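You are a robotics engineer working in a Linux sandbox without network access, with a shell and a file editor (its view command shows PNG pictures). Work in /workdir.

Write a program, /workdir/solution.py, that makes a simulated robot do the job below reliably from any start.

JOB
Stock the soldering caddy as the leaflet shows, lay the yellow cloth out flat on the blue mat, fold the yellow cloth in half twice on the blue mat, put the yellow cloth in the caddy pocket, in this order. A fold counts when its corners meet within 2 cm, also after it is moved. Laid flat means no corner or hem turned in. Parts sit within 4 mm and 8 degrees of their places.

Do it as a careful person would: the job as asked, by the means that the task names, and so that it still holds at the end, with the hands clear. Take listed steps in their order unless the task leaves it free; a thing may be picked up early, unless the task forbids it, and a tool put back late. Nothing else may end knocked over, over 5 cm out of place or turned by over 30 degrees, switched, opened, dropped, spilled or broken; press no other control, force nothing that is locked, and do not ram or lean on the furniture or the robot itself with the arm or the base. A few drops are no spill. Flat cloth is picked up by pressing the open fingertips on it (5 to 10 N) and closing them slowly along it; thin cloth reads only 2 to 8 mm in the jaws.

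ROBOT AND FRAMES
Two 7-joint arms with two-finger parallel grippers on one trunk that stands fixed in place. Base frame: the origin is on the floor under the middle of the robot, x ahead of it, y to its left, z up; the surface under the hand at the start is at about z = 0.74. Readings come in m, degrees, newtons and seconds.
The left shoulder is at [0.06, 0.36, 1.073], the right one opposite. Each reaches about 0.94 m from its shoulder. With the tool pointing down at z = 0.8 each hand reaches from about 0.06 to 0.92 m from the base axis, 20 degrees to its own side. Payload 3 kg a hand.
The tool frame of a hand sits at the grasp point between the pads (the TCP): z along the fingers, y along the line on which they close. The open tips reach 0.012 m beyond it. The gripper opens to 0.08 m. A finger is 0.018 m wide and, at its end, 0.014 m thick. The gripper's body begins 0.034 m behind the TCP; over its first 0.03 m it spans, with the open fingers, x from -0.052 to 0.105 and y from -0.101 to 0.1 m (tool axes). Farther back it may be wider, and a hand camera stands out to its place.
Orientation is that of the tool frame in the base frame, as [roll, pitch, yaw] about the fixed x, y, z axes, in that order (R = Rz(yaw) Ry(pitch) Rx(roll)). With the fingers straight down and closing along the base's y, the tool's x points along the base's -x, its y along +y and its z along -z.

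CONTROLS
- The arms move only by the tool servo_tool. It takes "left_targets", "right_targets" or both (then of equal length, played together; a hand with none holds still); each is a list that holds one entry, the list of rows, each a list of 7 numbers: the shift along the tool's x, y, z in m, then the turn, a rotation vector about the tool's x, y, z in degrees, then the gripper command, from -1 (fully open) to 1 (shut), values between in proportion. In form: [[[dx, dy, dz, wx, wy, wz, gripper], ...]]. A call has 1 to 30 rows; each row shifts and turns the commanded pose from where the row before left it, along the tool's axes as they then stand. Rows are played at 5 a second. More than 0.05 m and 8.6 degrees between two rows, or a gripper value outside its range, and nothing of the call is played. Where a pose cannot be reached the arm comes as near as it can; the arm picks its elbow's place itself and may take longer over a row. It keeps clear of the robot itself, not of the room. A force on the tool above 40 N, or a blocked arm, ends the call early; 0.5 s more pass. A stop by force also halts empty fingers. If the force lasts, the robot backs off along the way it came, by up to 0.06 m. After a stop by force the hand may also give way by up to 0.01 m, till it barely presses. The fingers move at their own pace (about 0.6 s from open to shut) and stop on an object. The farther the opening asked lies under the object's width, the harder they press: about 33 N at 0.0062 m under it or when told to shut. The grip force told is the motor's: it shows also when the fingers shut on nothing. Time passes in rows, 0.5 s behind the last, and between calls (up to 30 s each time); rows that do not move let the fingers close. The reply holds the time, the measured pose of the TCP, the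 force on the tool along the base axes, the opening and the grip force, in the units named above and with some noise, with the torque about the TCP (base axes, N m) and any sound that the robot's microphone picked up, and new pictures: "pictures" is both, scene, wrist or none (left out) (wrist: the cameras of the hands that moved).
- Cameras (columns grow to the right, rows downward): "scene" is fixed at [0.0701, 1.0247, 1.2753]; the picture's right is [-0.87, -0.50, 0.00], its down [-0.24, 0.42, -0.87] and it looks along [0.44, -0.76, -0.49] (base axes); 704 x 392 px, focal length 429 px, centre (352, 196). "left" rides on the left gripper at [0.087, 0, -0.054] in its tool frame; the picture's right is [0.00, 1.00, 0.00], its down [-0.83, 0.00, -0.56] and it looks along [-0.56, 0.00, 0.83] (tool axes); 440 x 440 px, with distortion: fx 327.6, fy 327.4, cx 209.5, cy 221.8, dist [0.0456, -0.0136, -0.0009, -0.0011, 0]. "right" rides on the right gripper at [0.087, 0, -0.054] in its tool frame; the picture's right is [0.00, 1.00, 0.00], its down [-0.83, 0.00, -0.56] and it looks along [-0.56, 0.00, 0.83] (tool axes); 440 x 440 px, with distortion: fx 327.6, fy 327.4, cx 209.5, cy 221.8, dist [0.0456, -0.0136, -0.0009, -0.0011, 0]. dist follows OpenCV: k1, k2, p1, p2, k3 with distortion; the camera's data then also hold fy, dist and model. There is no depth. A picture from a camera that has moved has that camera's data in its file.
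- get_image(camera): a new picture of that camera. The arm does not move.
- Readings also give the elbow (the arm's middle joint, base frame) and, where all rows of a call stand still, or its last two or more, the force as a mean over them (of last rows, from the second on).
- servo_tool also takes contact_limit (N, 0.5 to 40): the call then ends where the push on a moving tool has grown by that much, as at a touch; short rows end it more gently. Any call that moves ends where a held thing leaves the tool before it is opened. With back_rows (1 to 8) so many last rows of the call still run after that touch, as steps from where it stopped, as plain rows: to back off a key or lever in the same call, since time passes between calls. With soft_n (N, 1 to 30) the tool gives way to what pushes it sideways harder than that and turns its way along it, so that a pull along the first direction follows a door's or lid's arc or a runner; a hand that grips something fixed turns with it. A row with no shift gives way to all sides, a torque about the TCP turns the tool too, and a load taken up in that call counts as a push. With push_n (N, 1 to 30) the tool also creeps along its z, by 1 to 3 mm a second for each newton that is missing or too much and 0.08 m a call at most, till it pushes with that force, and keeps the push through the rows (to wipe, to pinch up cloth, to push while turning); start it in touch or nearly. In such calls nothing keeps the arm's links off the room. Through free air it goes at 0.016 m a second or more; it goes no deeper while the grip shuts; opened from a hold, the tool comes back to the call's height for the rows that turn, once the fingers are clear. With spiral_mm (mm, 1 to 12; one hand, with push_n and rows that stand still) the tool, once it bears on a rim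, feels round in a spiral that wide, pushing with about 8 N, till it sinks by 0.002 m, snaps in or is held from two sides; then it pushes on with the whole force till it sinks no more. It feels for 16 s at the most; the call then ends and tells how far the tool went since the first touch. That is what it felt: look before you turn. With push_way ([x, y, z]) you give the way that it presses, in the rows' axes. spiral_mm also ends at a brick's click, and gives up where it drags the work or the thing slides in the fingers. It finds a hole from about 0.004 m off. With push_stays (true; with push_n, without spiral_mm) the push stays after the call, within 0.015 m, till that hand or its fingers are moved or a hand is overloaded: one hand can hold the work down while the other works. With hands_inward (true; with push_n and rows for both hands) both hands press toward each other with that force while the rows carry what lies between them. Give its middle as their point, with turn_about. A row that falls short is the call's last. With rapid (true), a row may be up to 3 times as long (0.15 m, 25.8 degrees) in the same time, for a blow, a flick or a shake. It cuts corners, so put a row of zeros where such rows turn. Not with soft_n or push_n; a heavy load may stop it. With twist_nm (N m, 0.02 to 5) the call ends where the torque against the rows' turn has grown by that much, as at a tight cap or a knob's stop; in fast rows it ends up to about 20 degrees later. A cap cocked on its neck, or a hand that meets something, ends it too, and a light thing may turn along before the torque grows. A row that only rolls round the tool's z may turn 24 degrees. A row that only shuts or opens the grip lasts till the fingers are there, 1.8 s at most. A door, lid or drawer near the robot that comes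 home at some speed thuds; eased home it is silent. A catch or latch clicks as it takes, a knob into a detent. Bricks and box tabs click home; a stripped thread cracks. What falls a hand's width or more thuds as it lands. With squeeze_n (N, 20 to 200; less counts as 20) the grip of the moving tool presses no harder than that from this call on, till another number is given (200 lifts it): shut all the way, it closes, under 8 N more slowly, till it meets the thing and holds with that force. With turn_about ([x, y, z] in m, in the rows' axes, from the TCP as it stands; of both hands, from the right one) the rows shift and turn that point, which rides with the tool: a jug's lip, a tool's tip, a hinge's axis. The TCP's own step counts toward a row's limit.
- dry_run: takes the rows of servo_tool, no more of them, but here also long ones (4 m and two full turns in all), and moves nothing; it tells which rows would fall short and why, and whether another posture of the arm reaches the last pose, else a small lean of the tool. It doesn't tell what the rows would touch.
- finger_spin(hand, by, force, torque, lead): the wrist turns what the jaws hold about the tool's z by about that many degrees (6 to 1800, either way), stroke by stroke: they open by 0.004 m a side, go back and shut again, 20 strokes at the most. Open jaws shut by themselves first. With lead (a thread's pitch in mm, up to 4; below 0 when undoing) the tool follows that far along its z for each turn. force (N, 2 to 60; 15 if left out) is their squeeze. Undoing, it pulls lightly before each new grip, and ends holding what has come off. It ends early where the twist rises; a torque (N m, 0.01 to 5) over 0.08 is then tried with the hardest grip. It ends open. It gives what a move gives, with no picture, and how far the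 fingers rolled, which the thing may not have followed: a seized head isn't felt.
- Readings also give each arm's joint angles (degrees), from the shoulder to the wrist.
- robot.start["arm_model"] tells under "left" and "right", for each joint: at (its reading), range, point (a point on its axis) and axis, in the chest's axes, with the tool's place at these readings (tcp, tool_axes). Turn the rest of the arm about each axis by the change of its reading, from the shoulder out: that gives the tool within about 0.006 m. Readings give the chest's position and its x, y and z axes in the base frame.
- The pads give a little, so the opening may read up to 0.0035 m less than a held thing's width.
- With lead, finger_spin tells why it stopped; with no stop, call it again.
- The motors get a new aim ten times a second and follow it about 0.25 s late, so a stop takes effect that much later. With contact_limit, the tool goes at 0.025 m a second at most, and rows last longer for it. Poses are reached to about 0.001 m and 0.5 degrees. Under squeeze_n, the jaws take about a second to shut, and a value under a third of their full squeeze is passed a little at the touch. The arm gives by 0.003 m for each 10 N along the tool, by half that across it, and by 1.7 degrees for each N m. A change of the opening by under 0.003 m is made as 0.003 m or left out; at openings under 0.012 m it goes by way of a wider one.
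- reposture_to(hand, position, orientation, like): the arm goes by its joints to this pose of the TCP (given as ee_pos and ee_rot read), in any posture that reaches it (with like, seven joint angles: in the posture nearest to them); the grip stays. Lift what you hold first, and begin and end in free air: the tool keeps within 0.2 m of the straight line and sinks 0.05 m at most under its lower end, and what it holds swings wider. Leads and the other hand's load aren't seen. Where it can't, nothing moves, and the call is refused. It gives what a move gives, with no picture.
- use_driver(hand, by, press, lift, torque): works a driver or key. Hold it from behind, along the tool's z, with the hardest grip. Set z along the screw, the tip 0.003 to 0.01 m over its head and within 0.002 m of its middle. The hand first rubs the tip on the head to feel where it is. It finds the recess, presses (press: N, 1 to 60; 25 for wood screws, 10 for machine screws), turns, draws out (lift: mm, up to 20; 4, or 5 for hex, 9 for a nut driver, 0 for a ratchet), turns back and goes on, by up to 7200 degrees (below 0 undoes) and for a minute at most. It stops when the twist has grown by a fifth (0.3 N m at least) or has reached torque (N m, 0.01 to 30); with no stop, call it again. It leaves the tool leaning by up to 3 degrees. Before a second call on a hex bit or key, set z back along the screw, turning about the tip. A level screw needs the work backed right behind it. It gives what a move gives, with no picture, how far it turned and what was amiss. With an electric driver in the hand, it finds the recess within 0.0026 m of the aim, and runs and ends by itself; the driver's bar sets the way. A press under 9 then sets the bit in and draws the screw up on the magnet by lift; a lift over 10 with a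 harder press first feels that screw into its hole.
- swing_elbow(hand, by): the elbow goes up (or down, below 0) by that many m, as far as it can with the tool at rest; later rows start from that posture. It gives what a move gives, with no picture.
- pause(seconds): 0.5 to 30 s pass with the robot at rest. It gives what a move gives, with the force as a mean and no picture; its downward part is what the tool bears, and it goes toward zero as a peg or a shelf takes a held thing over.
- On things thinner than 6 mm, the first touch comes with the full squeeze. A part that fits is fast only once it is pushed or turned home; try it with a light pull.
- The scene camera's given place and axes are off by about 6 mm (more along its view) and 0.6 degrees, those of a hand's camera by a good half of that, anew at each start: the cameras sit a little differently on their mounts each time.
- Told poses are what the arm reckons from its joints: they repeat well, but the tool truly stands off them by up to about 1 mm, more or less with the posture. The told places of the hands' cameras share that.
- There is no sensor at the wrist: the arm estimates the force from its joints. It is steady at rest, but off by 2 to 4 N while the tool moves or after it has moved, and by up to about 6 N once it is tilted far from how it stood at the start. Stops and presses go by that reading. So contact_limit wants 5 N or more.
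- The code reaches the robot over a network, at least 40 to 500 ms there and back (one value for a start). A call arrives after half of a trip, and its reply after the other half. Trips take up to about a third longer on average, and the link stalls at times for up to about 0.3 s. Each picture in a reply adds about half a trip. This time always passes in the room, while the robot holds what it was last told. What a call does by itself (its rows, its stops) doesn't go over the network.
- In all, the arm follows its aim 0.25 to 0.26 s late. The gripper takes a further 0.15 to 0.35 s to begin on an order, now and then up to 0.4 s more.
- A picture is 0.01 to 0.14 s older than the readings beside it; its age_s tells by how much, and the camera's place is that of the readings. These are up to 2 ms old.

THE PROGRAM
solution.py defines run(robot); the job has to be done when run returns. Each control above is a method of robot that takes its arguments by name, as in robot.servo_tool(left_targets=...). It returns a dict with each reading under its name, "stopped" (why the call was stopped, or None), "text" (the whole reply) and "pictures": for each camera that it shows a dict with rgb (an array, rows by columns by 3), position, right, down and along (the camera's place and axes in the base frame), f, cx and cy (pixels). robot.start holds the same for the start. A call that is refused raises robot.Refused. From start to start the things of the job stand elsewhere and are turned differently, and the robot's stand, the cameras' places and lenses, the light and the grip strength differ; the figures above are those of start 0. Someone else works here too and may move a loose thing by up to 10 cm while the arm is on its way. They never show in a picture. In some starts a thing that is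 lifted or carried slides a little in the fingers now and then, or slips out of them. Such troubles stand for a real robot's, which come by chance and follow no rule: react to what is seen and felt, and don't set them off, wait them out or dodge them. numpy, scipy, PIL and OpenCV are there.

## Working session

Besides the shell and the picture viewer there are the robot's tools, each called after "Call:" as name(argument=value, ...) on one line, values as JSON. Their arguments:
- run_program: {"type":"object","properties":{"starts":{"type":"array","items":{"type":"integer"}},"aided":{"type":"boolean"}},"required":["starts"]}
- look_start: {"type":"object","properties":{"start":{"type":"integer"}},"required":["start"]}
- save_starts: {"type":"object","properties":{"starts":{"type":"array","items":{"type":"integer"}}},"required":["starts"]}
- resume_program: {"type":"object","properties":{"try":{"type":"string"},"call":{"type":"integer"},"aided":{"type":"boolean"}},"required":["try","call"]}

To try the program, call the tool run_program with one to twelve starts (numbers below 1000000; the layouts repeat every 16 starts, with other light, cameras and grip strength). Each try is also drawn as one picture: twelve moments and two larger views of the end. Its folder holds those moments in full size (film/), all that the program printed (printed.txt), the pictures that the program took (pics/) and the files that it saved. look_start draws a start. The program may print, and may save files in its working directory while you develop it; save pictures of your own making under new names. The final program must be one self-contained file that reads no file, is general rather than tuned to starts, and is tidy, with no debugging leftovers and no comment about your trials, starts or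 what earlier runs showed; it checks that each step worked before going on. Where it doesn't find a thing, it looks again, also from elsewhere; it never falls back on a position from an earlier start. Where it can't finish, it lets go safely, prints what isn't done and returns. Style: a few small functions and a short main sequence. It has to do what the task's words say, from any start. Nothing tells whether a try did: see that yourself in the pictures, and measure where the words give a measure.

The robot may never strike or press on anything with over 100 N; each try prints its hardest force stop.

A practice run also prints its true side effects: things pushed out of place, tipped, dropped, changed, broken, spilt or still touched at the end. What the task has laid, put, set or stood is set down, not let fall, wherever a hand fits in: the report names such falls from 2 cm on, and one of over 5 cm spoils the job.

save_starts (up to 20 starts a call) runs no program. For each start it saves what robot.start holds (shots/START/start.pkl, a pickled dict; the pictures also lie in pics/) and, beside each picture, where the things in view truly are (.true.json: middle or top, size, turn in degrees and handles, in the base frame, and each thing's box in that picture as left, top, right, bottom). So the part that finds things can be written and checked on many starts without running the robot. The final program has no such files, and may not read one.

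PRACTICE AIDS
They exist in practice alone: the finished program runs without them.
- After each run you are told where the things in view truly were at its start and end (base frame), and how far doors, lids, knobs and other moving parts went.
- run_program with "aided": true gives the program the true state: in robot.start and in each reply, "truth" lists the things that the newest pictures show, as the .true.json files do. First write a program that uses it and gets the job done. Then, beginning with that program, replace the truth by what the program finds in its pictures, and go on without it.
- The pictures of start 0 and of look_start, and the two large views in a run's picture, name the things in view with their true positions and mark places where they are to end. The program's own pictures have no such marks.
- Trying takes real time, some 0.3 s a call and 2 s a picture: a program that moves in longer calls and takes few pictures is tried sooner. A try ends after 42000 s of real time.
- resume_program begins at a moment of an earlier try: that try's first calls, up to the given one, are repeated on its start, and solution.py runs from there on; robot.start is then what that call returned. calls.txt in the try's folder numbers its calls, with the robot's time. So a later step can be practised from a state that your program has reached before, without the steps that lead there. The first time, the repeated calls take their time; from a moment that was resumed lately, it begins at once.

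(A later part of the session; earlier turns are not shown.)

```bash
cd /workdir && cat src/f_cloth.py
```

```text
# ---------------------------------------------------------------- the cloth: taking it and laying it

BITE, GAP, INSET = 0.045, 0.008, 0.009
THICK, RIDGE = 0.002, 0.044
ONCE_OFF, TWICE_OFF, STOWED_OFF = 0.007, 0.009, 0.015
EMPTY, TWOFOLD, FOURFOLD = 0.0009, 0.0018, 0.0033


class Pinch:
    """A grip on the cloth's edge: one finger on the mat outside it, the other on the cloth."""

    def __init__(self, hand, point, normal, to_partner, layers=1, lean=None, bite=BITE):
        self.hand, self.point, self.normal, self.layers = hand, point, normal, layers
        self.bite, self.wide, self.floor = bite, bite + GAP, 0.0
        self.calm, self.least = (-0.2, EMPTY) if layers == 1 else (0.0, 0.003 if hand == "left" else 0.0015)
        self.inward = across(normal) * np.sign(across(normal) @ to_partner)
        self.yaw = heading(self.inward)
        if lean is None:
            lean = np.interp(norm(to_partner), [0.13, 0.22], [14 if hand == "left" else 22, 0])
        self.upright = leaned(tool(self.yaw), self.inward, lean)
        self.R = leaned(self.upright, -normal, 0.4 + 1.6 * layers)
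        self.start, self.end = point - normal * (bite - GAP) / 2, point - normal * (bite - 0.006)

    def pose(self, xy, height, turned=0.0, trail=0.0):
        """The pose that has the shut fingertips at a height over the mat; trail swings them to the far side."""
        R = turn(UP, turned) @ turn(np.r_[self.inward * (1 if self.hand == "left" else -1), 0], trail) @ self.upright
        R = in_reach(self.hand, above(xy, height + 0.012), R)[1]
        return above(xy, height + tip_depth(R, 0.002)), R

    def pressing(self, height, opening=None):
        """The pose that has the open fingertips at a height over the cloth."""
        R = in_reach(self.hand, above(self.start, self.floor + height + 0.016), self.R)[1]
        return above(self.start, self.floor + THICK * self.layers + height + tip_depth(R, self.wide if opening is None else opening)), R

    def margin(self, terrain):
        """The least room that the reach, the mat's edge and the things on the bench leave to this grip."""
        p = above(self.start, self.floor + 0.004 + tip_depth(self.R, self.wide))
        wrist = abs(nearest(self.yaw - easy_yaw(self.hand, p), 0))
        reach = min(reach_left(self.hand, above(xy, 0.014), self.R) for xy in (self.start, self.end))
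        on_mat = (self.point + self.normal * (GAP + 0.014) - terrain.bench.corner)[0] + 0.008
        return min(reach + 0.01, on_mat, (150 - wrist) / 1000, self.stretch() - self.calm, terrain.room_for_hand((p, self.R), self.wide))

    def stretch(self):
        """How far the arm is out beyond the folded postures in which a pressing hand chatters."""
        return norm(self.end - 0.21 * self.R[:2, 2] - SHOULDER[self.hand][:2]) - 0.47


class Ridge(Pinch):
    """A grip with both fingers on the cloth, which rises between them along the line to the other hand."""

    def __init__(self, hand, point, to_partner, layers, leans):
        super().__init__(hand, point, across(unit(to_partner)), to_partner, layers)
        self.start = self.end = point
        self.wide, self.calm, self.least = RIDGE, 0.02, TWOFOLD
        for lean in leans:
            self.R = self.upright = leaned(tool(self.yaw), to_partner, lean)
            if self.stretch() > 0.06:
                break


class HemRidge(Ridge):
    """The left hand's ridge at the hems of two layers: it lands nearly upright, and then tips onto the lower one."""

    def __init__(self, hem, to_partner):
        super().__init__("left", hem + to_partner * 0.002, to_partner, 2, [6])
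        self.upright, self.least = leaned(self.R, to_partner, 16), FOURFOLD


class Lip(Pinch):
    """A grip on both faces of a hem that stands up; the fingers pass over one that lies flat."""

    def __init__(self, pinch):
        super().__init__(pinch.hand, pinch.point + pinch.inward * 0.004, pinch.normal, pinch.inward)
        self.start = self.end = self.point - self.normal * 0.014
        self.wide, self.R = 0.04, self.upright


def edge_grips(left, right, outward, leans=(None, None), **options):
    """Both hands' grips on the edge between two corners."""
    along = unit(left - right)
    left, right = left - along * INSET, right + along * INSET
    return [Pinch("left", left, outward, right - left, lean=leans[0], **options),
            Pinch("right", right, outward, left - right, lean=leans[1], **options)]


def sheet_grips(corners):
    """Both ends of the open cloth's middle line."""
    left, right = corners[:2].mean(0), corners[2:].mean(0)
    way = unit(right - left)
    return [Ridge("left", left + way * 0.018, way, 1, [0]), Ridge("right", right - way * 0.018, -way, 1, [0, 8, 15, 22])]


def strip_grips(hem, spine):
    """Both ends of the strip's middle line."""
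    way = unit(spine - hem)
    return [HemRidge(hem, way), Ridge("right", spine - way * 0.012, -way, 2, [24])]


def stack_grips(corners):
    """Both ends of the folded cloth's near edge."""
    return edge_grips(corners[0], corners[3], across(unit(corners[0] - corners[3])), (5, 24), layers=4, bite=0.037)


def elbow_room(grips):
    return min(arms_apart(*((above(xy, 0.014), g.R) for g, xy in zip(grips, places)))
               for places in ([g.start for g in grips], [g.end for g in grips]))


def come_over(rig, grips):
    """Brings the open hands just over their grips, the left one from its own side."""
    if all(g.hand == "left" for g in grips):
        rig.travel("right", *RIGHT_REST)
    for g in grips[::-1]:
        p, R = g.pressing(0.12)
        aside = [0, 0.12, 0.03] if g.hand == "left" and len(grips) > 1 else 0
        if not rig.go({g.hand: [in_reach(g.hand, p + aside, g.R) + (g.wide,)]}):
            return False
    return rig.go({g.hand: [g.pressing(height) for height in (0.08, 0.035, 0.02, 0.012, 0.008)] for g in grips})


def stroke(rig, grip, shift, tip):
    """Presses both hands down, while the left one slides inward or tips about its fingertips."""
    (p, R), steps = rig.pose("left"), np.clip(np.arange(8) / 5, 0, 1)
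    axes = [leaned(R, grip.inward, tip * s) for s in steps]
    track = [(p + (R - S)[:, 2] * 0.012 + np.r_[grip.inward * shift * s, 0], S, grip.wide) for s, S in zip(steps, axes)]
    rig.play({"left": track, "right": [(*rig.pose("right"), grip.wide)] * 8}, push_n=7, squeeze_n=200)


def hem_shown(rig, grip):
    """How far the cloth reaches out behind the middles of the left fingertips, at the one where it is least."""
    view, (p, R), behind = rig.view("left"), rig.pose("left"), np.arange(0.04, 0, -0.0005)
    tips = [above(p + R @ [0, side * 0.029, 0.012], 0) for side in (1, -1)]
    on_cloth = [sample(yellow(view), view.pixels(tip - np.outer(behind, np.r_[grip.inward, 0]))) > 0.5 for tip in tips]
    return min(max(behind[seen], default=0) for seen in on_cloth)


def bare_lower_hem(rig, grip):
    """Slides the top layer back till enough of the hem below it shows, and tips the fingers onto that."""
    slid, more = 0.0, 0.01
    stroke(rig, grip, 0, 0)
    while more > 0.002 and slid < 0.024:
        stroke(rig, grip, more, 0)
        slid, more = slid + more, min(0.0125 - hem_shown(rig, grip), 0.007)
        log("  hem lacks", more)  #DEV
    stroke(rig, grip, 0, 16)


def slide_back(rig, grip):
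    """Holds the ridge lightly, and draws its outer layer back out to the hem of the inner one."""
    (p, R), out = raised(rig.pose("left"), 0.003), -np.r_[grip.inward, 0]
    rig.view("left"); say(rig, "ruck"); gaps("regrip")  #DEV
    rig.play({"left": [(p + out * s, R, LIGHT) for s in np.r_[[0] * 4, np.linspace(0, BACK, 5), BACK]]})
    rig.view("left"); say(rig, "slid back"); gaps("regrip")  #DEV


def gather(rig, grips):
    """Presses the open fingers on the cloth and shuts them slowly."""
    hands, least = [g.hand for g in grips], 0.01 + THICK * grips[-1].layers
    for attempt in range(3):
        wide = min(grips[0].wide, max(rig.width(hand) for hand in hands))
        openings = np.r_[[wide] * 6, np.arange(wide - 0.0045, least + 0.001, -0.0045), [least] * 2]
        shifts = (wide - np.r_[wide, wide, openings[:-2]]) / 2
        stop = rig.play({g.hand: [(rig.pose(g.hand)[0] + np.r_[unit(g.end - g.start), 0] * s, rig.pose(g.hand)[1], opening)
                                  for s, opening in zip(shifts, openings)] for g in grips}, push_n=7, squeeze_n=200)
        if not stop or max(rig.width(hand) for hand in hands) < 0.02:
            break
    if isinstance(grips[0], HemRidge):
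        slide_back(rig, grips[0])
    rig.play({hand: [(*raised(rig.pose(hand), 0.001), 0)] * 4 for hand in hands})


def pinch_up(rig, grips):
    """Takes the cloth by these grips; lets go again unless all hands hold all its layers."""
    hands = [g.hand for g in grips]
    if come_over(rig, grips):
        if isinstance(grips[0], HemRidge):
            bare_lower_hem(rig, grips[0])
        gather(rig, grips)
        for g in grips:
            if rig.width(g.hand) < min(g.least, TWOFOLD) and rig.go({g.hand: [g.pressing(up) + (g.wide,) for up in (0.012, 0.02, 0.02, 0.012, 0.008)]}):
                log("  REGRIP", g.hand)  #DEV
                gather(rig, [g])
        say(rig, "pinched %s %d stretch %s" % (type(grips[0]).__name__, grips[-1].layers, np.round([g.stretch() for g in grips], 2)), hands)  #DEV
        if all(rig.width(g.hand) > g.least for g in grips):
            return True
    log("  PINCH FAILED")  #DEV
    rig.play({hand: [(*raised(rig.pose(hand), up), 0.04) for up in (0.003, 0.004, 0.005, 0.02, 0.05)] for hand in hands})
    return False


class Carry:
    """The hands that hold the cloth; they move as one, given by their middle and the heading along the held edge."""

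    def __init__(self, rig, grips):
        self.rig, self.grips, self.hands = rig, grips, [g.hand for g in grips]
        places = [rig.pose(g.hand)[0][:2] if rig else g.end for g in grips]
        self.start, self.half = np.mean(places, 0), norm(places[0] - places[-1]) / 2
        self.line = nearest(heading(places[0] - places[-1] if self.half else across(grips[0].normal)), 80)

    def poses(self, middle, height, line, trail=0):
        return [g.pose(middle + toward(line) * self.half * side, height, line - self.line, trail) for g, side in zip(self.grips, (1, -1))]

    def move(self, stages, speed, **options):
        return self.rig.move(dict(zip(self.hands, zip(*(self.poses(*stage) for stage in stages)))), speed, **options)

    def lift(self, over, to, height, line):
        """Peels the cloth off the mat and takes it, hanging, to a place."""
        over = (self.start + over) / 2
        stages = [(self.start, 0.04, self.line), (over, height * 0.7, self.line)]
        stages += [(over + (to - over) * s, height + 0.02, self.line + (line - self.line) * s) for s in (0.2, 0.4, 0.6, 0.8, 1)]
        self.move(stages + [(to, height, line)] * 3, 0.18, pictures=PICS)

    def tighten(self, middle, height, line, most):
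        """Parts the hands, each by so much at the most, till the cloth between them is taut."""
        track, before = [], self.half
        for self.half in np.arange(before, np.clip(0.139, before, before + most) + 0.003, 0.0025):
            track.append([pose + (self.rig.opening[hand],) for hand, pose in zip(HANDS, self.poses(middle, height, line))])
        stop = self.rig.play(dict(zip(HANDS, zip(*track))), contact_limit=6)
        self.half = norm(self.rig.pose("left")[0] - self.rig.pose("right")[0]) / 2 - 0.003 * bool(stop)
        say(self.rig, "tightened %.3f to %.3f" % (2 * before, 2 * self.half))  #DEV

    def lay(self, hem, way, length, line):
        """Lays most of the hanging length along a way, the trailing hem ending at a place."""
        stages = (-0.05, length + 0.012), (-0.01, length - 0.008), (length - 0.02, 0.035)
        self.move([(hem + way * ahead, height, line) for ahead, height in stages], 0.12)

    def is_flipped(self, way, line):
        """Whether cloth that is laid along a way comes to lie the other side up."""
        return toward(heading(self.grips[0].normal) + line - self.line) @ way < 0

    def let_go(self, way, flipped, wide=BITE + GAP):
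        """Opens the fingers so that the cloth between them unrolls along the way; a hem that is turned over is wiped open."""
        if flipped:
            steps = [(0, 0, 0.03), (0, 0, 0.03)] + [(s, 0, 0.03) for s in np.arange(0.014, wide + 0.022, 0.012)]
        else:
            opening = np.linspace(0.02, wide, 5)
            steps = [(s / 2, 0, w) for s, w in zip(np.r_[0, 0, opening], np.r_[opening, wide, wide])]
        steps += [(steps[-1][0], up, steps[-1][2]) for up in (0.02, 0.05)]
        tracks = {hand: [] for hand in self.hands}
        for hand, (s, up, opening) in itertools.product(self.hands, steps):
            p, R = self.rig.pose(hand)
            q, S = in_reach(hand, p + np.r_[way * s, up], R)
            tracks[hand].append((q + UP * (tip_depth(S, opening) - tip_depth(R, 0.002)), S, opening))
        self.rig.play(tracks, pictures=PICS)


# ---------------------------------------------------------------- the cloth: where to lay it

def room_on_mat(terrain, corners):
    x, y = (corners - terrain.bench.corner).T
    hems = np.linspace(corners, np.roll(corners, 1, 0), 12).reshape(-1, 2)
    room = terrain.room(np.c_[hems, [MAT + 0.003] * len(hems)])
    return min(x.min() - 0.005, y.min() + 0.405, room.min() - 0.012 - np.mean(room < 0))


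def carry_margins(terrain, grips, line, stages):
    """The room for both hands at these stages (middle, height, how far they may lean to reach) of laying the cloth."""
    carry = Carry(None, grips)
    for middle, height, lean in stages:
        for g, side in zip(grips, (1, -1)):
            yield lean + reach_left(g.hand, above(middle + toward(line) * carry.half * side, height), turn(UP, line - carry.line) @ g.upright)
        poses = carry.poses(middle, height, line)
        yield 2 * (arms_apart(*poses) - 0.04)
        yield from (2 * terrain.room_for_hand(pose, 0.03) for pose in poses)


def grip_margins(terrain, grips):
    yield from (g.stretch() - g.calm for g in grips)
    yield 2 * (elbow_room(grips) - 0.04)
    yield from (g.margin(terrain) for g in grips)


def flat_margins(terrain, middle, u):
    """The room for laying the open cloth, for taking its far edge and for taking its middle line."""
    corners = corners_of(middle, u, SIDE, SIDE)
    yield room_on_mat(terrain, corners)
    yield from grip_margins(terrain, sheet_grips(corners))
    grips = edge_grips(*corners[1:3], u)
    yield from grip_margins(terrain, grips)
    yield from carry_margins(terrain, grips, heading(u) + 90, [(middle - u * 0.11, 0.01, 0.06), (middle + u * 0.17, 0.27, 0.12)])


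def strip_margins(terrain, middle, u):
    """The room for laying the cloth as a strip along u with its spine on the right, and for taking that up."""
    hem, spine = (middle + across(u) * side * SIDE / 4 for side in (1, -1))
    yield room_on_mat(terrain, corners_of(middle, u, SIDE, SIDE / 2))
< truncated lines 287-321 >
... the top layer, each with its tip."""
    for i, hand, side in itertools.product(shape.tips or [0], HANDS, (1, -1)):
        out = shape.line(i - 15, i + 15)[1]
        if top_only:
            yield i, Ridge(hand, shape[i] - out * 0.045, out * side, 2, [0])
        else:
            yield i, Pinch(hand, shape[i] - out * 0.004, out, across(out) * side)


def draw_out(rig, bench, shape, grip):
    """Lifts the cloth with one hand and draws it out on the mat, so that a corner of it trails; tells where the hand was."""
    hand, row = grip.hand, min(0.29, 0.58 - bench.corner[0])
    end, way = (bench.corner + [row, -0.37], toward(-87)) if hand == "right" else (bench.corner + [row - 0.14, -0.07], toward(125))
    if not pinch_up(rig, [grip]):
        return grip.point
    R = tool(nearest(grip.yaw + heading(way) - heading(grip.normal), easy_yaw(hand, above(end, 0)), 180))
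    back = max(s for s in np.arange(0.1, 0.34, 0.02) if s < 0.11 or reach_left(hand, above(end - way * s, 0.36)) > -0.1)
    rig.go({hand: [(above(grip.end, 0.08), None), in_reach(hand, above(shape.middle, 0.3), grip.R), in_reach(hand, above(end - way * back, 0.38), R)]})
    rig.move({hand: [in_reach(hand, above(end - way * back * s, z), R) for s, z in ((0.85, 0.31), (0.55, 0.19), (0.1, 0.045), (0, 0.03))]})
    Carry(rig, [grip]).let_go(way, R[:2, 1] @ way * (grip.upright[:2, 1] @ grip.normal) < 0, 0.03)
    return end + way * BITE / 2


def sweep(rig, terrain, shape, tried):
    """Draws the cloth out by its best tip."""
    grips = []
    for i, grip in tip_grips(shape, shape.is_folded()):
        worth = shape.corner(i)[1] + 8 * norm(shape[i] - shape.middle) - sum(norm(shape[i] - p) < 0.06 for p in tried)
        worth += 0.2 * (grip.hand == "right") - abs(nearest(grip.yaw - easy_yaw(grip.hand, above(shape[i], 0)), 0)) / 1000
        grips.append((worth + 30 * min(grip.margin(terrain), 0) - 2 * (grip.margin(terrain) < 0) + 6 * min(grip.stretch(), 0), grip))
    grip = max(grips, key=lambda pair: pair[0])[1]
    log("  sweep", grip.hand, grip.point, shape.is_folded())  #DEV
    return tried[-2:] + [draw_out(rig, terrain.bench, shape, grip)]


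def fetch_back(rig, terrain, shape):
    """Draws cloth that lies on the caddy or its board back onto the mat."""
    spots = [shape.middle + (point - shape.middle) * s for point in shape.ring[::20] for s in (0.2, 0.5, 0.7)]
    grips = [Ridge("right", spot, toward(yaw), 4, [0]) for spot in spots for yaw in (0, 45, 90)]
    for grip in grips:
        grip.floor = terrain.heights[terrain.cell(grip.point)] - MAT
    log("  fetch back")  #DEV
    return [draw_out(rig, terrain.bench, shape, max(grips, key=lambda grip: grip.margin(terrain)))]


def beside(shape, tip, side):
    """The place on the outline next to a tip at which to grip it, and the outward normal there."""
    point, normal = shape.line(tip + 2 * side, tip + 14 * side)
    return point + across(normal) * side * (INSET - 0.016), normal


def spread_choices(shape):
    """Pairs of places on the outline to lift the cloth by, each with its worth; the first is at a corner."""
    looks = {i: shape.corner(i)[1] for i in shape.tips}
    for i, s, k in itertools.product(shape.tips, (-1, 1), range(60, 200)):
        j = i + k * s
        length, other = norm(shape[j] - shape[i]), looks.get(j % len(shape.ring))
        if other is not None and -0.06 < length - SIDE < 0.02:
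            worth = looks[i] + other + (0.2 + looks[i] * other) * np.exp(-((length - SIDE + 0.005) / 0.02) ** 2)
            yield worth - 8 * shape.waviness(i, j), beside(shape, i, s), beside(shape, j, -s)
        elif k % 4 == 0 and 0.14 < length < 0.28 and shape.waviness(j - 14, j + 14) < 0.008:
            worth = 1.5 * looks[i] - 2 * abs(length - 0.22) - 10 * shape.waviness(j - 14, j + 14)
            yield worth - 5 * shape.waviness(i, j), beside(shape, i, s), shape.line(j - 9, j + 9)


def plan_spread(terrain, shape, tried):
    """The best two grips that the hands can take, and the hand that has the corner; far edges come to lie flatter."""
    plans = []
    for (worth, *places), hands in itertools.product(spread_choices(shape), (HANDS, HANDS[::-1])):
        apart = places[0][0] - places[1][0]
        grips = sorted((Pinch(h, *place, apart * s) for h, place, s in zip(hands, places, (-1, 1))), key=lambda g: g.hand)
        line = nearest(heading(grips[0].end - grips[1].end), 80)
        if -5 < line < 182:
            worth -= abs(line - 90) / 400 + sum(0.25 * (norm(g.point - p) < 0.05) for g in grips for p in tried)
            worth += 0.15 * (hands[0] == "left") + 2 * shape.area / SIDE ** 2 * all(g.normal @ toward(line - 90) > 0 for g in grips)
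            plans.append((worth + 4 * sum(min(g.stretch(), 0) for g in grips), grips, hands[0]))
    for worth, grips, lead in sorted(plans, key=lambda plan: -plan[0]):
        if worth > -0.3 and min(g.margin(terrain) for g in grips) > 0 and elbow_room(grips) > 0.055:
            log("  plan", worth, lead, np.array([g.point for g in grips]), elbow_room(grips))  #DEV
            return grips, lead


def spread(rig, shape, place, tried, grips, lead):
    """Lifts the cloth with both hands till it hangs free, and lays it down from far to near."""
    if not pinch_up(rig, grips):
        return tried + [g.point for g in grips] * 2
    carry, (middle, u) = Carry(rig, grips), place
    line, length = heading(u) + 90, SIDE - BITE
    carry.lift(shape.middle, middle + u * 0.1, length + 0.04, line)
    carry.tighten(middle + u * 0.1, length + 0.04, line, 0.07)
    rest = max(SIDE / 2 - INSET - carry.half - 0.015, 0)
    end = middle - u * (length - SIDE / 2) + toward(line) * (rest if lead == "left" else -rest)
    length += min(rest, 0.025)
    carry.move([(end + u * (length - 0.03), length + 0.035, line)] * 3, 0.18)
    carry.lay(end + u * length, -u, length, line)
    carry.move([(end, 0.005, line)], 0.1)
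    log("  laid flipped", carry.is_flipped(-u, line))  #DEV
    carry.let_go(-u, carry.is_flipped(-u, line))
    return [rig.pose(hand)[0][:2] for hand in HANDS]


def wipe(rig, terrain, hand, corner, out, length):
    """Strokes a corner outward with shut fingertips, just clear of the mat."""
    stages = [(length, 0.13), (length, 0.03), (length, 0.012), (length, 0.0035), (0.012, 0.0035), (0.007, 0.0035), (0.007, 0.012)]
    strokes = []
    for yaw in heading(out) + np.arange(0, 360, 45):
        axes = [in_reach(hand, above(corner - out * back, 0.014), tool(yaw))[1] for back, _ in stages]
        poses = [(above(corner - out * back, height + tip_depth(R, 0)), R, 0) for (back, height), R in zip(stages, axes)]
        room = min(min(terrain.room_for_hand(pose[:2], 0), reach_left(hand, *pose[:2]) + 0.01, 0.015) for pose in poses[3:6])
        strokes.append((room - abs(nearest(yaw - easy_yaw(hand, poses[0][0]), 0)) / 20000, poses))
    room, poses = max(strokes, key=lambda stroke: stroke[0])
    log("  wipe", hand, corner, length, room)  #DEV
    if room > 0 and rig.go({hand: poses[:2]}):
        rig.move({hand: poses[2:]}, 0.06)
    rig.lift([hand], 0.14)


def smooth(rig, terrain, shape, u):
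    """Wipes out the corners that are turned in; gives the shape as seen from right above it then."""
    for look in range(3):
        shape = look_at_cloth(rig, terrain.bench, shape.middle)
        middle, u, size = shape.frame(u)
        corners = corners_of(middle, u, *size)
        missing = shape.missing(corners)
        shape.flaw()  #DEV
        if look == 2 or not 0.008 + 0.002 * look < missing.max() < 0.04:
            return shape
        for i in (i for i in (2, 3, 0, 1) if missing[i] > 0.008):
            park(rig, terrain.bench, HANDS[i < 2])
            wipe(rig, terrain, HANDS[i >= 2], corners[i], unit(corners[i] - middle), 2 * missing[i] + 0.04)


def uncurl(rig, corners):
    """Takes the near hem by its faces where a pinch has left it standing up; bends it the other way and lays it back."""
    u = -across(unit(corners[0] - corners[3]))
    grips = [Lip(g) for g in edge_grips(corners[0], corners[3], -u)]
    if not come_over(rig, grips):
        return
    rig.play({g.hand: [g.pressing(0.004, w) + (w,) for w in np.r_[g.wide, np.linspace(g.wide, 0, 8), 0, 0]] for g in grips})
    say(rig, "lip grip")  #DEV
    held = [g for g in grips if rig.width(g.hand) > EMPTY]
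    for g in set(grips) - set(held):
        rig.lift([g.hand], 0.1)
    if held:
        carry, way = Carry(rig, held), u if len(held) > 1 else 0.7 * u + 0.4 * held[0].inward
        arc = [(carry.start + way * s, height, carry.line) for s, height in ((0.005, 0.025), (0.05, 0.055), (0.11, 0.06), (0.17, 0.022))]
        carry.move(arc + [(carry.start + way * 0.18, 0.01, carry.line)] * 3 + arc[::-1] + [(carry.start - u * 0.004, back(), carry.line)], 0.12)
        carry.let_go(np.zeros(2), False, 0.04)


def lay_flat(rig, terrain, place):
    """Works the cloth open step by step; gives its corners once it lies flat where it can be folded."""
    tried, areas, allowed = [], [], 0.009
    for attempt in range(30):
        shape = look_at_cloth(rig, terrain.bench)
        if shape.flaw() < 0.032:
            shape = smooth(rig, terrain, shape, place[1])
        if shape.flaw() < 0.015:
            uncurl(rig, shape.corners(place[1]))
            shape = look_at_cloth(rig, terrain.bench, shape.middle)
            corners = shape.corners(place[1])
            log("  ridge margins", np.round(list(grip_margins(terrain, sheet_grips(corners))), 3))  #DEV
            if shape.flaw() < allowed and min(grip_margins(terrain, sheet_grips(corners))) > -0.005:
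                return corners
            allowed = min(allowed + 0.001, 0.013)
        areas.append(shape.area / SIDE ** 2)
        stuck = len(areas) > 9 or len(areas) > 2 and max(areas[-2:]) < min(areas[-3] + 0.03, 0.8)
        plan = areas[-1] > 0.3 and not stuck and not shape.is_folded() and plan_spread(terrain, shape, tried)
        if plan:
            tried = spread(rig, shape, place, tried, *plan)
        elif shape.middle[1] > terrain.bench.corner[1] + 0.02:
            tried, areas = fetch_back(rig, terrain, look_at_cloth(rig, terrain.bench, terrain.bench.pocket, 0.02)), []
        else:
            tried, areas = sweep(rig, terrain, shape, tried), []
    raise Unfinished("the cloth could not be laid flat")


# ---------------------------------------------------------------- the cloth: folding it

# Stages of laying a fold down: how far the hands are ahead of the hems' place, how high, and how far their tips trail.
FIRST_FOLD = (-0.053, 0.1375, 0), (-0.01, 0.1175, 0), (0.1005, 0.03, 0), (0.1275, 0.008, 0)
SECOND_FOLD = (-0.085, 0.1375, 0), (-0.045, 0.1175, 15), (0.06, 0.062, 40), (0.126, 0.048, 42), (0.124, 0.026, 22), (0.12, 0.012, 0)


def drape(rig, grips, hem, way, stages):
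    """Lifts the cloth by a ridge till its halves hang together, and drags them along a way as it lays them down."""
    carry, line = Carry(rig, grips), nearest(heading(way) + 90, 80, 180)
    start, height = hem + way * (stages[0][0] - 0.003), stages[0][1] + 0.008
    carry.lift(carry.start, start, height, line)
    carry.tighten(start, height, line, 0.06 * carry.half)
    gaps("hanging")  #DEV
    stages = [(hem + way * ahead, height, line, trail) for ahead, height, trail in stages]
    carry.move(stages[:3], 0.12)
    gaps("comb")  #DEV
    carry.move(stages[3:], 0.08, pictures=PICS)
    gaps("draped")  #DEV
    carry.let_go(way, False, 0.045)


def fold_once(rig, terrain, corners, place):
    """Folds the flat cloth into a strip; gives the strip's shape if the layers match."""
    grips, (middle, u) = sheet_grips(corners), place
    aimed(grips)  #DEV
    if pinch_up(rig, grips):
        drape(rig, grips, middle + across(u) * SIDE / 4, -across(u), FIRST_FOLD)
        shape = look_at_cloth(rig, terrain.bench, middle, 0.003)
        gaps("ONCE")  #DEV
        if shape.mismatch(u, SIDE, SIDE / 2) < ONCE_OFF:
            return shape


def fold_again(rig, terrain, strip, along, place):
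    """Folds the strip into a square; tells whether the hands got hold of both layers."""
    corners, (middle, u) = strip.corners(along), place
    way = -across(unit(corners[1] - corners[0]))
    inside = corners[:2].mean(0) + way * SIDE / 4
    grips = strip_grips(strip.edge(inside, -way), strip.edge(inside, way))
    log("  strip margins", np.round(list(grip_margins(terrain, grips)), 3))  #DEV
    if not pinch_up(rig, grips):
        return False
    drape(rig, grips, middle + u * SIDE / 4, -u, SECOND_FOLD)
    return True


def lay_in_pocket(rig, terrain, grips, corners):
    """Lifts the folded cloth by its spine and draws it into the pocket over the far rim, which combs its layers back."""
    carry, line = Carry(rig, grips), terrain.bench.pocket - [0, 0.01]
    carry.lift(corners.mean(0), line + [0.138, 0], 0.19, 90)
    gaps("carried")  #DEV
    stages = (0.138, 0.157), (0.09, 0.145), (0.03, 0.1), (-0.02, 0.06), (-0.054, HOLE_FLOOR - MAT + 0.012)
    carry.move([(line + [x, 0], height, 90) for x, height in stages], 0.1, pictures=PICS)
    log("  pocket room", np.array([terrain.room_for_hand(rig.pose(g.hand), 0.03) for g in grips]))  #DEV
    gaps("down")  #DEV
    carry.let_go(toward(180), False, 0.028)


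def into_pocket(rig, terrain, place):
    """Puts the cloth into the pocket if it is folded neatly; tells whether it lies there as neatly."""
    for attempt in range(3):
        shape = look_at_cloth(rig, terrain.bench, place[0], 0.005)
        gaps("TWICE")  #DEV
        if shape.mismatch(place[1], SIDE / 2, SIDE / 2) > TWICE_OFF:
            return False
        corners = shape.corners(place[1])
        log("  stack margins", np.round(list(grip_margins(terrain, stack_grips(corners))), 3))  #DEV
        if pinch_up(rig, stack_grips(corners)):
            gaps("stack")  #DEV
            lay_in_pocket(rig, terrain, stack_grips(corners), corners)
            shape = look_at_cloth(rig, terrain.bench, terrain.bench.pocket, HOLE_FLOOR - MAT + 0.005)
            gaps("POCKET")  #DEV
            log("  inside", abs(shape.ring - terrain.bench.pocket).max())  #DEV
            return shape.mismatch(toward(0), SIDE / 2, SIDE / 2) < STOWED_OFF and abs(shape.ring - terrain.bench.pocket).max() < 0.103
    return False


def stow_cloth(rig, bench):
    """Lays the cloth flat, folds it twice and puts it into the pocket; begins anew where the layers don't match."""
    look_at_cloth(rig, bench)
    terrain = Terrain(bench, bench.solids())
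    rig.keep_off = terrain.keep_off
    flat = best_place(terrain, range(0, 31, 5), flat_margins)
    strip = best_place(terrain, range(30, 61, 5), strip_margins)
    stack = best_place(terrain, range(0, 41, 10), stack_margins, 0.27)
    for attempt in range(8):
        shape = fold_once(rig, terrain, lay_flat(rig, terrain, flat), strip)
        if shape and fold_again(rig, terrain, shape, strip[1], stack) and into_pocket(rig, terrain, stack):
            return
    raise Unfinished("the cloth could not be folded neatly")
```

```bash
cd /workdir && sed -n 283,325p src/f_cloth.py && cat src/e_shape.py src/g_main.py exp/dbg.py exp/e27.py exp/e26.py exp/r9.py exp/res.py
```

```text
def strip_margins(terrain, middle, u):
    """The room for laying the cloth as a strip along u with its spine on the right, and for taking that up."""
    hem, spine = (middle + across(u) * side * SIDE / 4 for side in (1, -1))
    yield room_on_mat(terrain, corners_of(middle, u, SIDE, SIDE / 2))
    yield from grip_margins(terrain, strip_grips(hem, spine))
    grips = sheet_grips(corners_of(middle, u, SIDE, SIDE))
    yield from carry_margins(terrain, grips, heading(u), [(hem, 0.13, 0.05), (spine, 0.01, 0.04)])


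def stack_margins(terrain, middle, u):
    """The room for laying the cloth folded twice, from far to near, and for taking it up again."""
    corners = corners_of(middle, u, SIDE / 2, SIDE / 2)
    yield room_on_mat(terrain, corners)
    yield from grip_margins(terrain, stack_grips(corners))
    grips = strip_grips(corners[:2].mean(0) - across(u) * 0.013, corners[2:].mean(0))
    yield from carry_margins(terrain, grips, heading(u) + 90, [(middle + u * 0.16, 0.14, 0.08), (middle - u * 0.06, 0.012, 0.03)])


def best_place(terrain, headings, margins, ahead=0.21):
    """The middle and the direction that leave the most room."""
    best, most = None, -1.0
    for step in (0.02, 0.005):
        centre, angles = (best[0], heading(best[1]) + np.array([-3, 0, 3])) if best else (terrain.bench.corner + [ahead, -0.18], headings)
        for x, y, angle in itertools.product(*[range(-2, 3) if best else sorted(range(-4, 5), key=abs)] * 2, angles):
            place, least = (centre + step * np.array([x, y]), toward(angle)), 1.0
            for margin in margins(terrain, *place):
                least = min(least, margin)
                if least <= most:
                    break
            else:
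                best, most = place, least
    log("  place", best[0] - terrain.bench.corner, heading(best[1]), np.round(list(margins(terrain, *best)), 3))  #DEV
    return best


# ---------------------------------------------------------------- the cloth: laying it flat

def tip_grips(shape, top_only):
    """One-hand grips at the outline's tips, by the edge or on the top layer, each with its tip."""
    for i, hand, side in itertools.product(shape.tips or [0], HANDS, (1, -1)):
        out = shape.line(i - 15, i + 15)[1]
        if top_only:
            yield i, Ridge(hand, shape[i] - out * 0.045, out * side, 2, [0])
# ---------------------------------------------------------------- the cloth: its shape

SIDE = 0.295
STEP = 0.002


class Shape:
    """The cloth's outline on the mat, counterclockwise in even steps, with its tips."""

    def __init__(self, points):
        ring = np.r_[points, points[:1]]
        along = np.r_[0, np.cumsum(norm(np.diff(ring, axis=0)))]
        ring = np.stack([np.interp(np.arange(0, along[-1], STEP), along, c) for c in ring.T], 1)
        area = cv2.contourArea(ring.astype(np.float32), oriented=True)
        self.ring = ndimage.gaussian_filter1d(ring if area > 0 else ring[::-1], 0.7, axis=0, mode="wrap")
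        self.area, self.middle = abs(area), ring.mean(0)
        back, ahead = (np.roll(self.ring, k, 0) - self.ring for k in (12, -12))
        angle = (heading(back.T) - heading(ahead.T)) % 360
        self.tips = list(np.nonzero((angle == ndimage.minimum_filter1d(angle, 21, mode="wrap")) & (angle < 140))[0])

    def __getitem__(self, index):
        return self.ring[index % len(self.ring)]

    def between(self, i, j):
        return self[np.arange(i, j + np.sign(j - i), np.sign(j - i))]

    def line(self, i, j):
        """A point of the outline between two indices, and the outward normal there."""
        points = self.between(min(i, j), max(i, j))
        half = len(points) // 2
        return points.mean(0), -across(unit(points[-half:].mean(0) - points[:half].mean(0)))

    def waviness(self, i, j):
        points = self.between(i, j)
        return abs((points - points[0]) @ across(unit(points[-1] - points[0]))).max()

    def corner(self, i):
        """Where the hems at a tip would meet, and how much (0 to 1) the tip looks like a flat corner."""
        (a, m), (b, n) = self.line(i - 28, i - 7), self.line(i + 7, i + 28)
        if abs(m @ n) > 0.8:
            return self[i], 0.0
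        meet = np.linalg.solve([m, n], [a @ m, b @ n])
        missing = norm(self.between(i - 8, i + 8) - meet).min()
        wavy = sum(self.waviness(i + 2 * s, i + 55 * s) for s in (-1, 1))
        return meet, np.exp(-(m @ n / 0.33) ** 2 - (missing / 0.012) ** 2 - (wavy / 0.028) ** 2)

    def frame(self, u):
        """The rectangle that the hems lie on: its middle, its direction nearest to u, and its size along and across that."""
        def misfit(x):
            return (abs((self.ring - x[:2]) @ np.c_[toward(x[2]), across(toward(x[2]))]) - x[3:] / 2).max(1)

        angle = nearest(cv2.minAreaRect(np.float32(self.ring * 1000))[2], heading(u), 90)
        x = np.r_[self.middle, angle, np.ptp(self.ring @ np.c_[toward(angle), across(toward(angle))], axis=0) - 0.005]
        for scale in (0.004, 0.0015):
            x = least_squares(misfit, x, loss="cauchy", f_scale=scale, x_scale=[1, 1, 400, 1, 1]).x
        return x[:2], toward(x[2]), x[3:]

    def corners(self, u):
        """Where the hems near each corner would meet, in the order of corners_of."""
        middle, u, size = self.frame(u)
        axes, found = np.c_[u, across(u)], []
        for corner in (corners_of(middle, u, *size) - middle) @ axes:
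            inside = (corner - (self.ring - middle) @ axes) * np.sign(corner)
            hems = [inside[(abs(inside[:, 1 - k] - 0.04) < 0.027) & (inside[:, k] < 0.03), k] for k in (0, 1)]
            found.append(middle + axes @ (corner - np.sign(corner) * [np.percentile(np.r_[hem, 0.03], 30) for hem in hems]))
        return np.array(found)

    def missing(self, corners):
        return np.array([norm(self.ring - corner).min() for corner in corners])

    def flaw(self):
        """How much (m) a hem or a corner lacks at worst, if the cloth is to lie flat."""
        middle, u, size = self.frame(toward(0))
        missing = self.missing(corners_of(middle, u, *size))
        dent = (size / 2 - abs((self.ring - middle) @ np.c_[u, across(u)])).min(1).max()
        log("  flat?", round(self.area / SIDE ** 2, 3), size, np.round(missing, 3), dent)  #DEV
        return max(*missing, *abs(size - SIDE), 0.75 * dent, (1 - self.area / SIDE ** 2) * 0.22)

    def mismatch(self, u, deep, wide):
        """By how much (m) layers stand out at worst, if the cloth is to be folded to this size; a lack counts for less."""
        corners = self.corners(u)
        excess = norm(corners - np.roll(corners, -1, 0)) - [deep, wide, deep, wide]
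        log("  folded?", (excess * 1000).round(1), "missing", (self.missing(corners) * 1000).round(), round(self.area / deep / wide, 3))  #DEV
        return max(excess.max(), -excess.min() / 3, self.missing(corners).max() / 3, (1 - self.area / deep / wide) / 25)

    def is_folded(self):
        return self.area < 0.6 * SIDE ** 2 and self.area > 0.85 * np.prod(cv2.minAreaRect(np.float32(self.ring))[1])

    def edge(self, start, way):
        """Where the outline lies from a place in the cloth, going one way."""
        ahead = (abs((self.ring - start) @ across(way)) < 0.035) & ((self.ring - start) @ way > 0)
        return start + way * np.percentile((self.ring[ahead] - start) @ way, 40)


def corners_of(middle, u, deep, wide):
    """Near left, far left, far right and near right."""
    return np.array([middle + u * deep / 2 * a + across(u) * wide / 2 * b for a, b in ((-1, 1), (1, 1), (1, -1), (-1, -1))])


def park(rig, bench, hand):
    left_rest = above(np.maximum(bench.corner + [0.18, 0.42], [0.5, 0]), 0.28), tool(-60)
    rig.travel(hand, *(RIGHT_REST if hand == "right" else left_rest))


def camera_over(middle):
    """The right hand's pose for a look at a place, from as nearly above it as the arm reaches."""
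    out = unit(middle - SHOULDER["right"][:2])
    for pitch in range(28, -1, -4):
        pose = camera_at(above(middle - out * 0.37 * np.tan(np.radians(28 - pitch)), 0.37), max(heading(out), 20), pitch)
        if reach_left("right", *pose) > 0.01:
            break
    return pose


def look_at_cloth(rig, bench, middle=None, height=0.002):
    """The cloth's shape, seen from above a place or over the whole free strip, failing that from elsewhere."""
    rig.lift(HANDS, 0.1)
    park(rig, bench, "left")
    wide = [camera_at(above(bench.corner + [0.075, y], 0.47), 0, 10) for y in (-0.2, 0.1, -0.35)]
    for pose in wide if middle is None else [camera_over(middle)] + wide:
        rig.travel("right", *pose)
        view = bench.note(rig.view("right"))
        cl("state" if middle is None else "close")  #DEV
        outlines, _ = cv2.findContours(yellow(view).astype(np.uint8), cv2.RETR_EXTERNAL, cv2.CHAIN_APPROX_NONE)
        if any(cv2.contourArea(outline) > 1500 for outline in outlines):
            return Shape(view.on_level(max(outlines, key=cv2.contourArea)[:, 0], MAT + height)[:, :2])
    raise Unfinished("the cloth was not found")
# ---------------------------------------------------------------- the job

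def clear_hands(rig):
    """Sets down whatever a hand still holds, and takes both hands up."""
    for hand in HANDS:
        if rig.opening[hand] < 0.015 and rig.width(hand) > EMPTY:
            rig.move({hand: [(above(rig.pose(hand)[0], 0.02), None)]}, 0.05, contact_limit=7)
            rig.play({hand: [(*rig.pose(hand), rig.width(hand) + 0.02)] * 3})
    rig.lift(HANDS, CRUISE)


def run(robot):
    rig, undone = Rig(robot), ["stocking the caddy", "laying out, folding and stowing the cloth"]
    try:
        bench = meet_bench(rig)
        stock(rig, bench)
        undone.pop(0)
        stow_cloth(rig, bench)
    except (Unfinished, robot.Refused) as why:
        print("Not done: %s (%s)." % ("; ".join(undone), why))
        clear_hands(rig)
import time as _time, os as _os
_T0=_time.time()
_LOG=open('log.txt','w')
try: START=int(_os.getcwd().split('start')[-1])
except Exception: START=0
VAR=START//16
TRUTH={}
def log(*a):
    print(*[np.round(x,4).tolist() if isinstance(x,(np.ndarray,np.floating,float)) else x for x in a],file=_LOG,flush=True)
def note_truth(reply):
    for t in reply.get('truth') or []: TRUTH[t['name']]=t
def say(rig, tag, hands=HANDS):
    n=rig.now
    log(tag, 't',n['t'], 'real %.0f'%(_time.time()-_T0), *[f"| {h[0]} {n[h+'_ee_pos']} F {n[h+'_ft_force']} w {n[h+'_grip_width']}" for h in hands])
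def cl(tag):
    c=TRUTH.get('yellow cloth')
    if c: log(tag,c['own_corners'],'open',c['lies_open'],'top',c['top_z'],{k:v for k,v in c.items() if k not in ('name','centre','corners','own_corners','lies_open','top_z','box')} or '')
TN={'mask bottle':'solder mask bottle','tinner pot':'tip tinner pot','paste jar':'solder paste jar'}
def tell(part, text):
    t=TRUTH.get(TN.get(part.name,part.name))
    if not part.pose: return log('  ',part.name,text,'NOT FOUND',t and t['centre'])
    log('  ',part.name,text,'at',part.pose[0].round(3),'tilt %.0f'%part.tilt(),*(['err',((part.pose[0]-t['centre'])*1000).round(1),'true tilt',t['tilt']] if t else []))
def true(): return np.array(TRUTH['yellow cloth']['own_corners'])
def gaps(tag):
    if 'yellow cloth' not in TRUTH: return
    c=true(); t=TRUTH['yellow cloth']; log(tag,'gaps',(np.sort([norm(c[i]-c[j]) for i in range(4) for j in range(i)])*1000).round().astype(int),'xy',(c[:,:2]*1000).round().astype(int),'z',((c[:,2]-MAT)*1000).round().astype(int),'top',round((t['top_z']-MAT)*1000),'open',t['lies_open'])
def aimed(grips):
    if 'yellow cloth' not in TRUTH: return
    c=true()[:,:2]; v=unit(grips[0].point-grips[1].point); u=-across(v); q=(c-grips[0].point)@np.c_[u,v]; o=np.argsort(-q[:,1])
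    log('AIM off',np.round([-1000*q[o[:2],0].mean(),-1000*q[o[2:],0].mean()],1),'len',np.round(1000*abs(q[o[::2],0]-q[o[1::2],0])),'z',((true()[o,2]-MAT)*1000).round(),'w',grips[0].wide,'open',TRUTH['yellow cloth']['lies_open'])
PICS='none'; T_STOCK=1050; T_CLOTH=1150; LIMIT=[1e9]; BACKS=[VAR+START]
_look,_advance,_flat=look_at_cloth,advance,lay_flat
def back():
    BACKS[0]+=1; b=(.012,.022)[BACKS[0]%2]; log('  BACK',b); return b
def look_at_cloth(rig,bench,middle=None,height=.002):
    if middle is None and rig.now['t']>LIMIT[0]: raise Unfinished('time')
    return _look(rig,bench,middle,height)
def advance(rig,bench,aside):
    if rig.now['t']>T_STOCK: raise Unfinished('stock time')
    return _advance(rig,bench,aside)
def lay_flat(*a):
    global PICS
    PICS='none'; r=_flat(*a); PICS='wrist'; return r
def run(robot):
    import traceback
    rig=Rig(robot); note_truth(robot.start); bench=meet_bench(rig)
    log('SETUP',START,(bench.caddy[0].round(4).tolist(),rig.mount['left'].round(4).tolist(),rig.mount['right'].round(4).tolist()))
    for step in (stock,stow_cloth):
        try: step(rig,bench); print(step.__name__,'done',rig.now['t'])
        except Unfinished as why: print('UNFINISHED',why); clear_hands(rig)
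        except Exception: log(traceback.format_exc()); print('CRASH',step.__name__); clear_hands(rig)
        say(rig,'END '+step.__name__); LIMIT[0]=rig.now['t']+T_CLOTH
PICS='none'; T_CLOTH=720; LIMIT=[1e9]; SLIP=VAR%2; ONCE_OFF,TWICE_OFF=.008,.02
_look,_flat=look_at_cloth,lay_flat
def look_at_cloth(rig,bench,middle=None,height=.002):
    if middle is None and rig.now['t']>LIMIT[0]: raise Unfinished('time')
    return _look(rig,bench,middle,height)
def lay_flat(*a):
    global PICS
    PICS='none'; r=_flat(*a); PICS='wrist'; return r
def run(robot):
    import traceback
    rig=Rig(robot); note_truth(robot.start); bench=meet_bench(rig)
    log('SETUP',START,(bench.caddy[0].round(4).tolist(),rig.mount['left'].round(4).tolist(),rig.mount['right'].round(4).tolist()))
    for p in bench.parts: p.pose=bench.seat(p,90)
    _look(rig,bench); LIMIT[0]=rig.now['t']+T_CLOTH
    try: stow_cloth(rig,bench); print('done',rig.now['t'])
    except Unfinished as why: print('UNFINISHED',why); clear_hands(rig)
    except Exception: log(traceback.format_exc()); print('CRASH'); clear_hands(rig)
    say(rig,'END')
SETUP[734]=([0.4862, 0.205, 0.772], [0.0012, 0.0024, 0.0009, -0.0003, -0.0006, 0.0087], [0.0004, -0.0018, -0.0031, 0.0024, -0.0008, 0.0023]); MINE=734
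def side(rig,middle,yaw,d=.22,h=.16):
    rig.travel('right',*in_reach('right',*camera_at(above(middle-toward(yaw)*d,h+.1),yaw,-4))); rig.view('right'); say(rig,'SIDE',['right']); cl('side')
def run(robot):
    rig,bench,terrain=resume(robot); c=bench.corner; log("  place [0.31, -0.2] 30.0 x")
    log('close',[[0.687, -0.103, 0.741], [0.745, -0.389, 0.741], [0.455, -0.451, 0.741], [0.401, -0.163, 0.747]],'open 1.0')
    strip,stack=(c+[.185,-.205],toward(55)),(c+[.31,-.2],toward(30))
    bench.free|=bench.grid[...,0]<c[0]+.42; terrain=Terrain(bench,bench.solids())
    shape=look_at_cloth(rig,bench,strip[0],.003); gaps('ONCE')
    if fold_again(rig,terrain,shape,strip[1],stack): log(into_pocket(rig,terrain,stack))
    say(rig,'END')
LIGHT,BACK=.006,.008; FOURFOLD=.001; TWOFOLD=.001
SETUP={505: ([0.4837, 0.2051, 0.772], [-0.0011, 0.0002, 0.0012, -0.0005, -0.0054, 0.0058], [0.0047, -0.0024, -0.0041, -0.0055, -0.002, 0.0009]), 454: ([0.5336, 0.1554, 0.772], [0.0014, 0.0011, -0.0052, 0.0022, 0.0024, -0.0003], [0.0025, 0.0003, 0.0121, -0.0009, 0.0041, -0.0075]), 488: ([0.4337, 0.2558, 0.772], [0.0034, 0.0004, 0.0014, -0.0045, 0.0054, -0.0036], [-0.0033, 0.0009, 0.0008, -0.0036, 0.0012, 0.0013]), 448: ([0.5845, 0.2049, 0.7719], [0.0008, 0.0039, -0.0049, 0.0014, 0.0062, -0.0022], [-0.0023, -0.0076, -0.0006, -0.0045, 0.0029, -0.0027]), 474: ([0.485, 0.1556, 0.772], [-0.0022, -0.0052, -0.0053, 0.0037, 0.0035, 0.0013], [-0.0028, 0.0028, 0.0016, -0.0092, 0.004, -0.0001]), 450: ([0.5345, 0.3552, 0.772], [-0.0014, -0.0026, -0.0019, 0.0005, -0.0028, -0.001], [-0.0023, -0.0025, 0.0029, -0.0025, 0.0078, 0.0026]), 511: ([0.434, 0.2059, 0.772], [0.0045, -0.0002, 0.0031, -0.0058, -0.0002, 0.0054], [-0.0023, 0.0023, -0.0014, 0.0032, 0.0003, -0.0009]), 468: ([0.4355, 0.2543, 0.7719], [0.0001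, -0.0021, -0.0049, -0.0026, 0.003, -0.001], [0.0037, 0.0001, 0.0069, -0.0011, 0.0051, -0.0009]), 509: ([0.5357, 0.2051, 0.7719], [-0.0018, -0.0007, 0.0019, -0.0007, 0.0065, 0.0054], [0.001, 0.0016, 0.0128, -0.0054, 0.003, 0.0086]), 465: ([0.535, 0.3051, 0.7719], [0.001, 0.0019, -0.0032, -0.0063, -0.0025, 0.0079], [0.0041, -0.0004, 0.0077, -0.0035, 0.004, 0.0063]), 491: ([0.5348, 0.2554, 0.772], [0.0017, -0.0005, -0.0023, -0.0076, -0.0006, 0.0074], [0.0006, -0.0002, 0.0043, -0.0086, 0.0052, 0.0006]), 483: ([0.4843, 0.2061, 0.7719], [0.0009, 0.0019, -0.0027, -0.0065, -0.0017, -0.0012], [-0.0004, 0.0046, -0.0067, 0.0003, 0.0017, -0.002])}
SETUP.update({515: ([0.4851, 0.2061, 0.7719], [0.0008, -0.0036, -0.008, 0.0015, -0.0019, 0.0039], [-0.0012, -0.0019, 0.0011, -0.0001, 0.003, 0.0013]), 520: ([0.4346, 0.2544, 0.772], [-0.0008, 0.0007, 0.0022, -0.0008, -0.0046, -0.0007], [-0.0012, -0.0007, -0.0019, -0.008, 0.0055, 0.0046]), 525: ([0.5348, 0.2051, 0.7719], [0.0018, 0.004, -0.0017, 0.0064, 0.0016, 0.0024], [0.0021, -0.0005, -0.0044, 0.0045, -0.0006, -0.0018]), 545: ([0.534, 0.3048, 0.7721], [-0.0008, 0.0004, 0.0018, 0.0022, 0.0007, -0.0013], [0.0012, -0.001, 0.0021, -0.0043, -0.0002, 0.0]), 533: ([0.4852, 0.2044, 0.772], [0.0011, -0.0003, 0.0016, -0.002, -0.004, 0.0035], [-0.002, 0.0002, 0.0028, -0.0037, 0.0072, 0.0034]), 551: ([0.4839, 0.2057, 0.772], [0.0002, -0.0027, 0.0015, -0.0024, 0.0003, 0.0008], [0.0014, -0.0041, 0.0048, -0.0008, -0.0009, 0.0041]), 562: ([0.5334, 0.3563, 0.772], [0.0014, -0.0047, -0.0043, 0.005, -0.0021, 0.0022], [-0.0047, 0.002, 0.0003, -0.0069, -0.003, -0.0057]), 566: ([0.5351, 0.1547, 0.772], [-0.0001, -0.0004, 0.0038, -0.0024, 0.0029, -0.004], [0.0023, -0.0034, -0.0016, 0.0007, -0.0088, -0.0023]), 538: ([0.4842, 0.1558, 0.772], [-0.0019, 0.0002, 0.0004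, -0.0078, 0.0002, 0.0021], [-0.0014, 0.0043, -0.0053, -0.0063, 0.0046, 0.0001]), 528: ([0.5858, 0.2051, 0.772], [-0.0006, -0.0001, -0.0097, -0.0021, -0.0034, -0.0058], [0.0005, -0.0005, 0.0046, -0.0082, -0.0002, -0.0028]), 548: ([0.4333, 0.2543, 0.7719], [0.0031, 0.0055, 0.0036, -0.0001, -0.0067, -0.0038], [-0.001, 0.0023, 0.0002, -0.0036, -0.0009, 0.0003]), 575: ([0.4345, 0.2049, 0.772], [0.0016, 0.0027, -0.001, 0.0035, 0.0006, 0.007], [-0.0004, -0.0002, 0.0004, 0.002, 0.0039, 0.0033])})
PICS='wrist'; TRIES=10; NEAT=NEAT2=.045; DIAGONAL=0
def resume(robot):
    rig=Rig(robot); v=rig.view('right'); b=np.array(TRUTH['yellow cloth']['centre'])
    key=START if START in SETUP else min(SETUP,key=lambda s:abs(s-MINE))
    c,rig.mount['left'],rig.mount['right']=map(np.array,SETUP[key]); import warnings; warnings.simplefilter('ignore'); bench=Bench((c,np.eye(3)),leaflet_parts(),[v]); bench.grey=np.array([90.,90,90])
    for p in bench.parts: p.pose=bench.seat(p,90)
    v.aim(rig.mount['right']); bench.note(v); bench.free=ndimage.minimum_filter1d(bench.free,25)
    log('resumed',START,key,_os.getcwd(),rig.now['t']); gaps('START')
    return rig,bench,Terrain(bench,bench.solids())
def square(u):
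    c=true()[:,:2]; m=c.mean(0); order=[int(np.argmax((c-m)@(a*u+b*across(u)))) for a,b in ((-1,1),(1,1),(1,-1),(-1,-1))]; c=c[order]
    return c,unit(c[1]+c[2]-c[0]-c[3]),order
MINE=525
```

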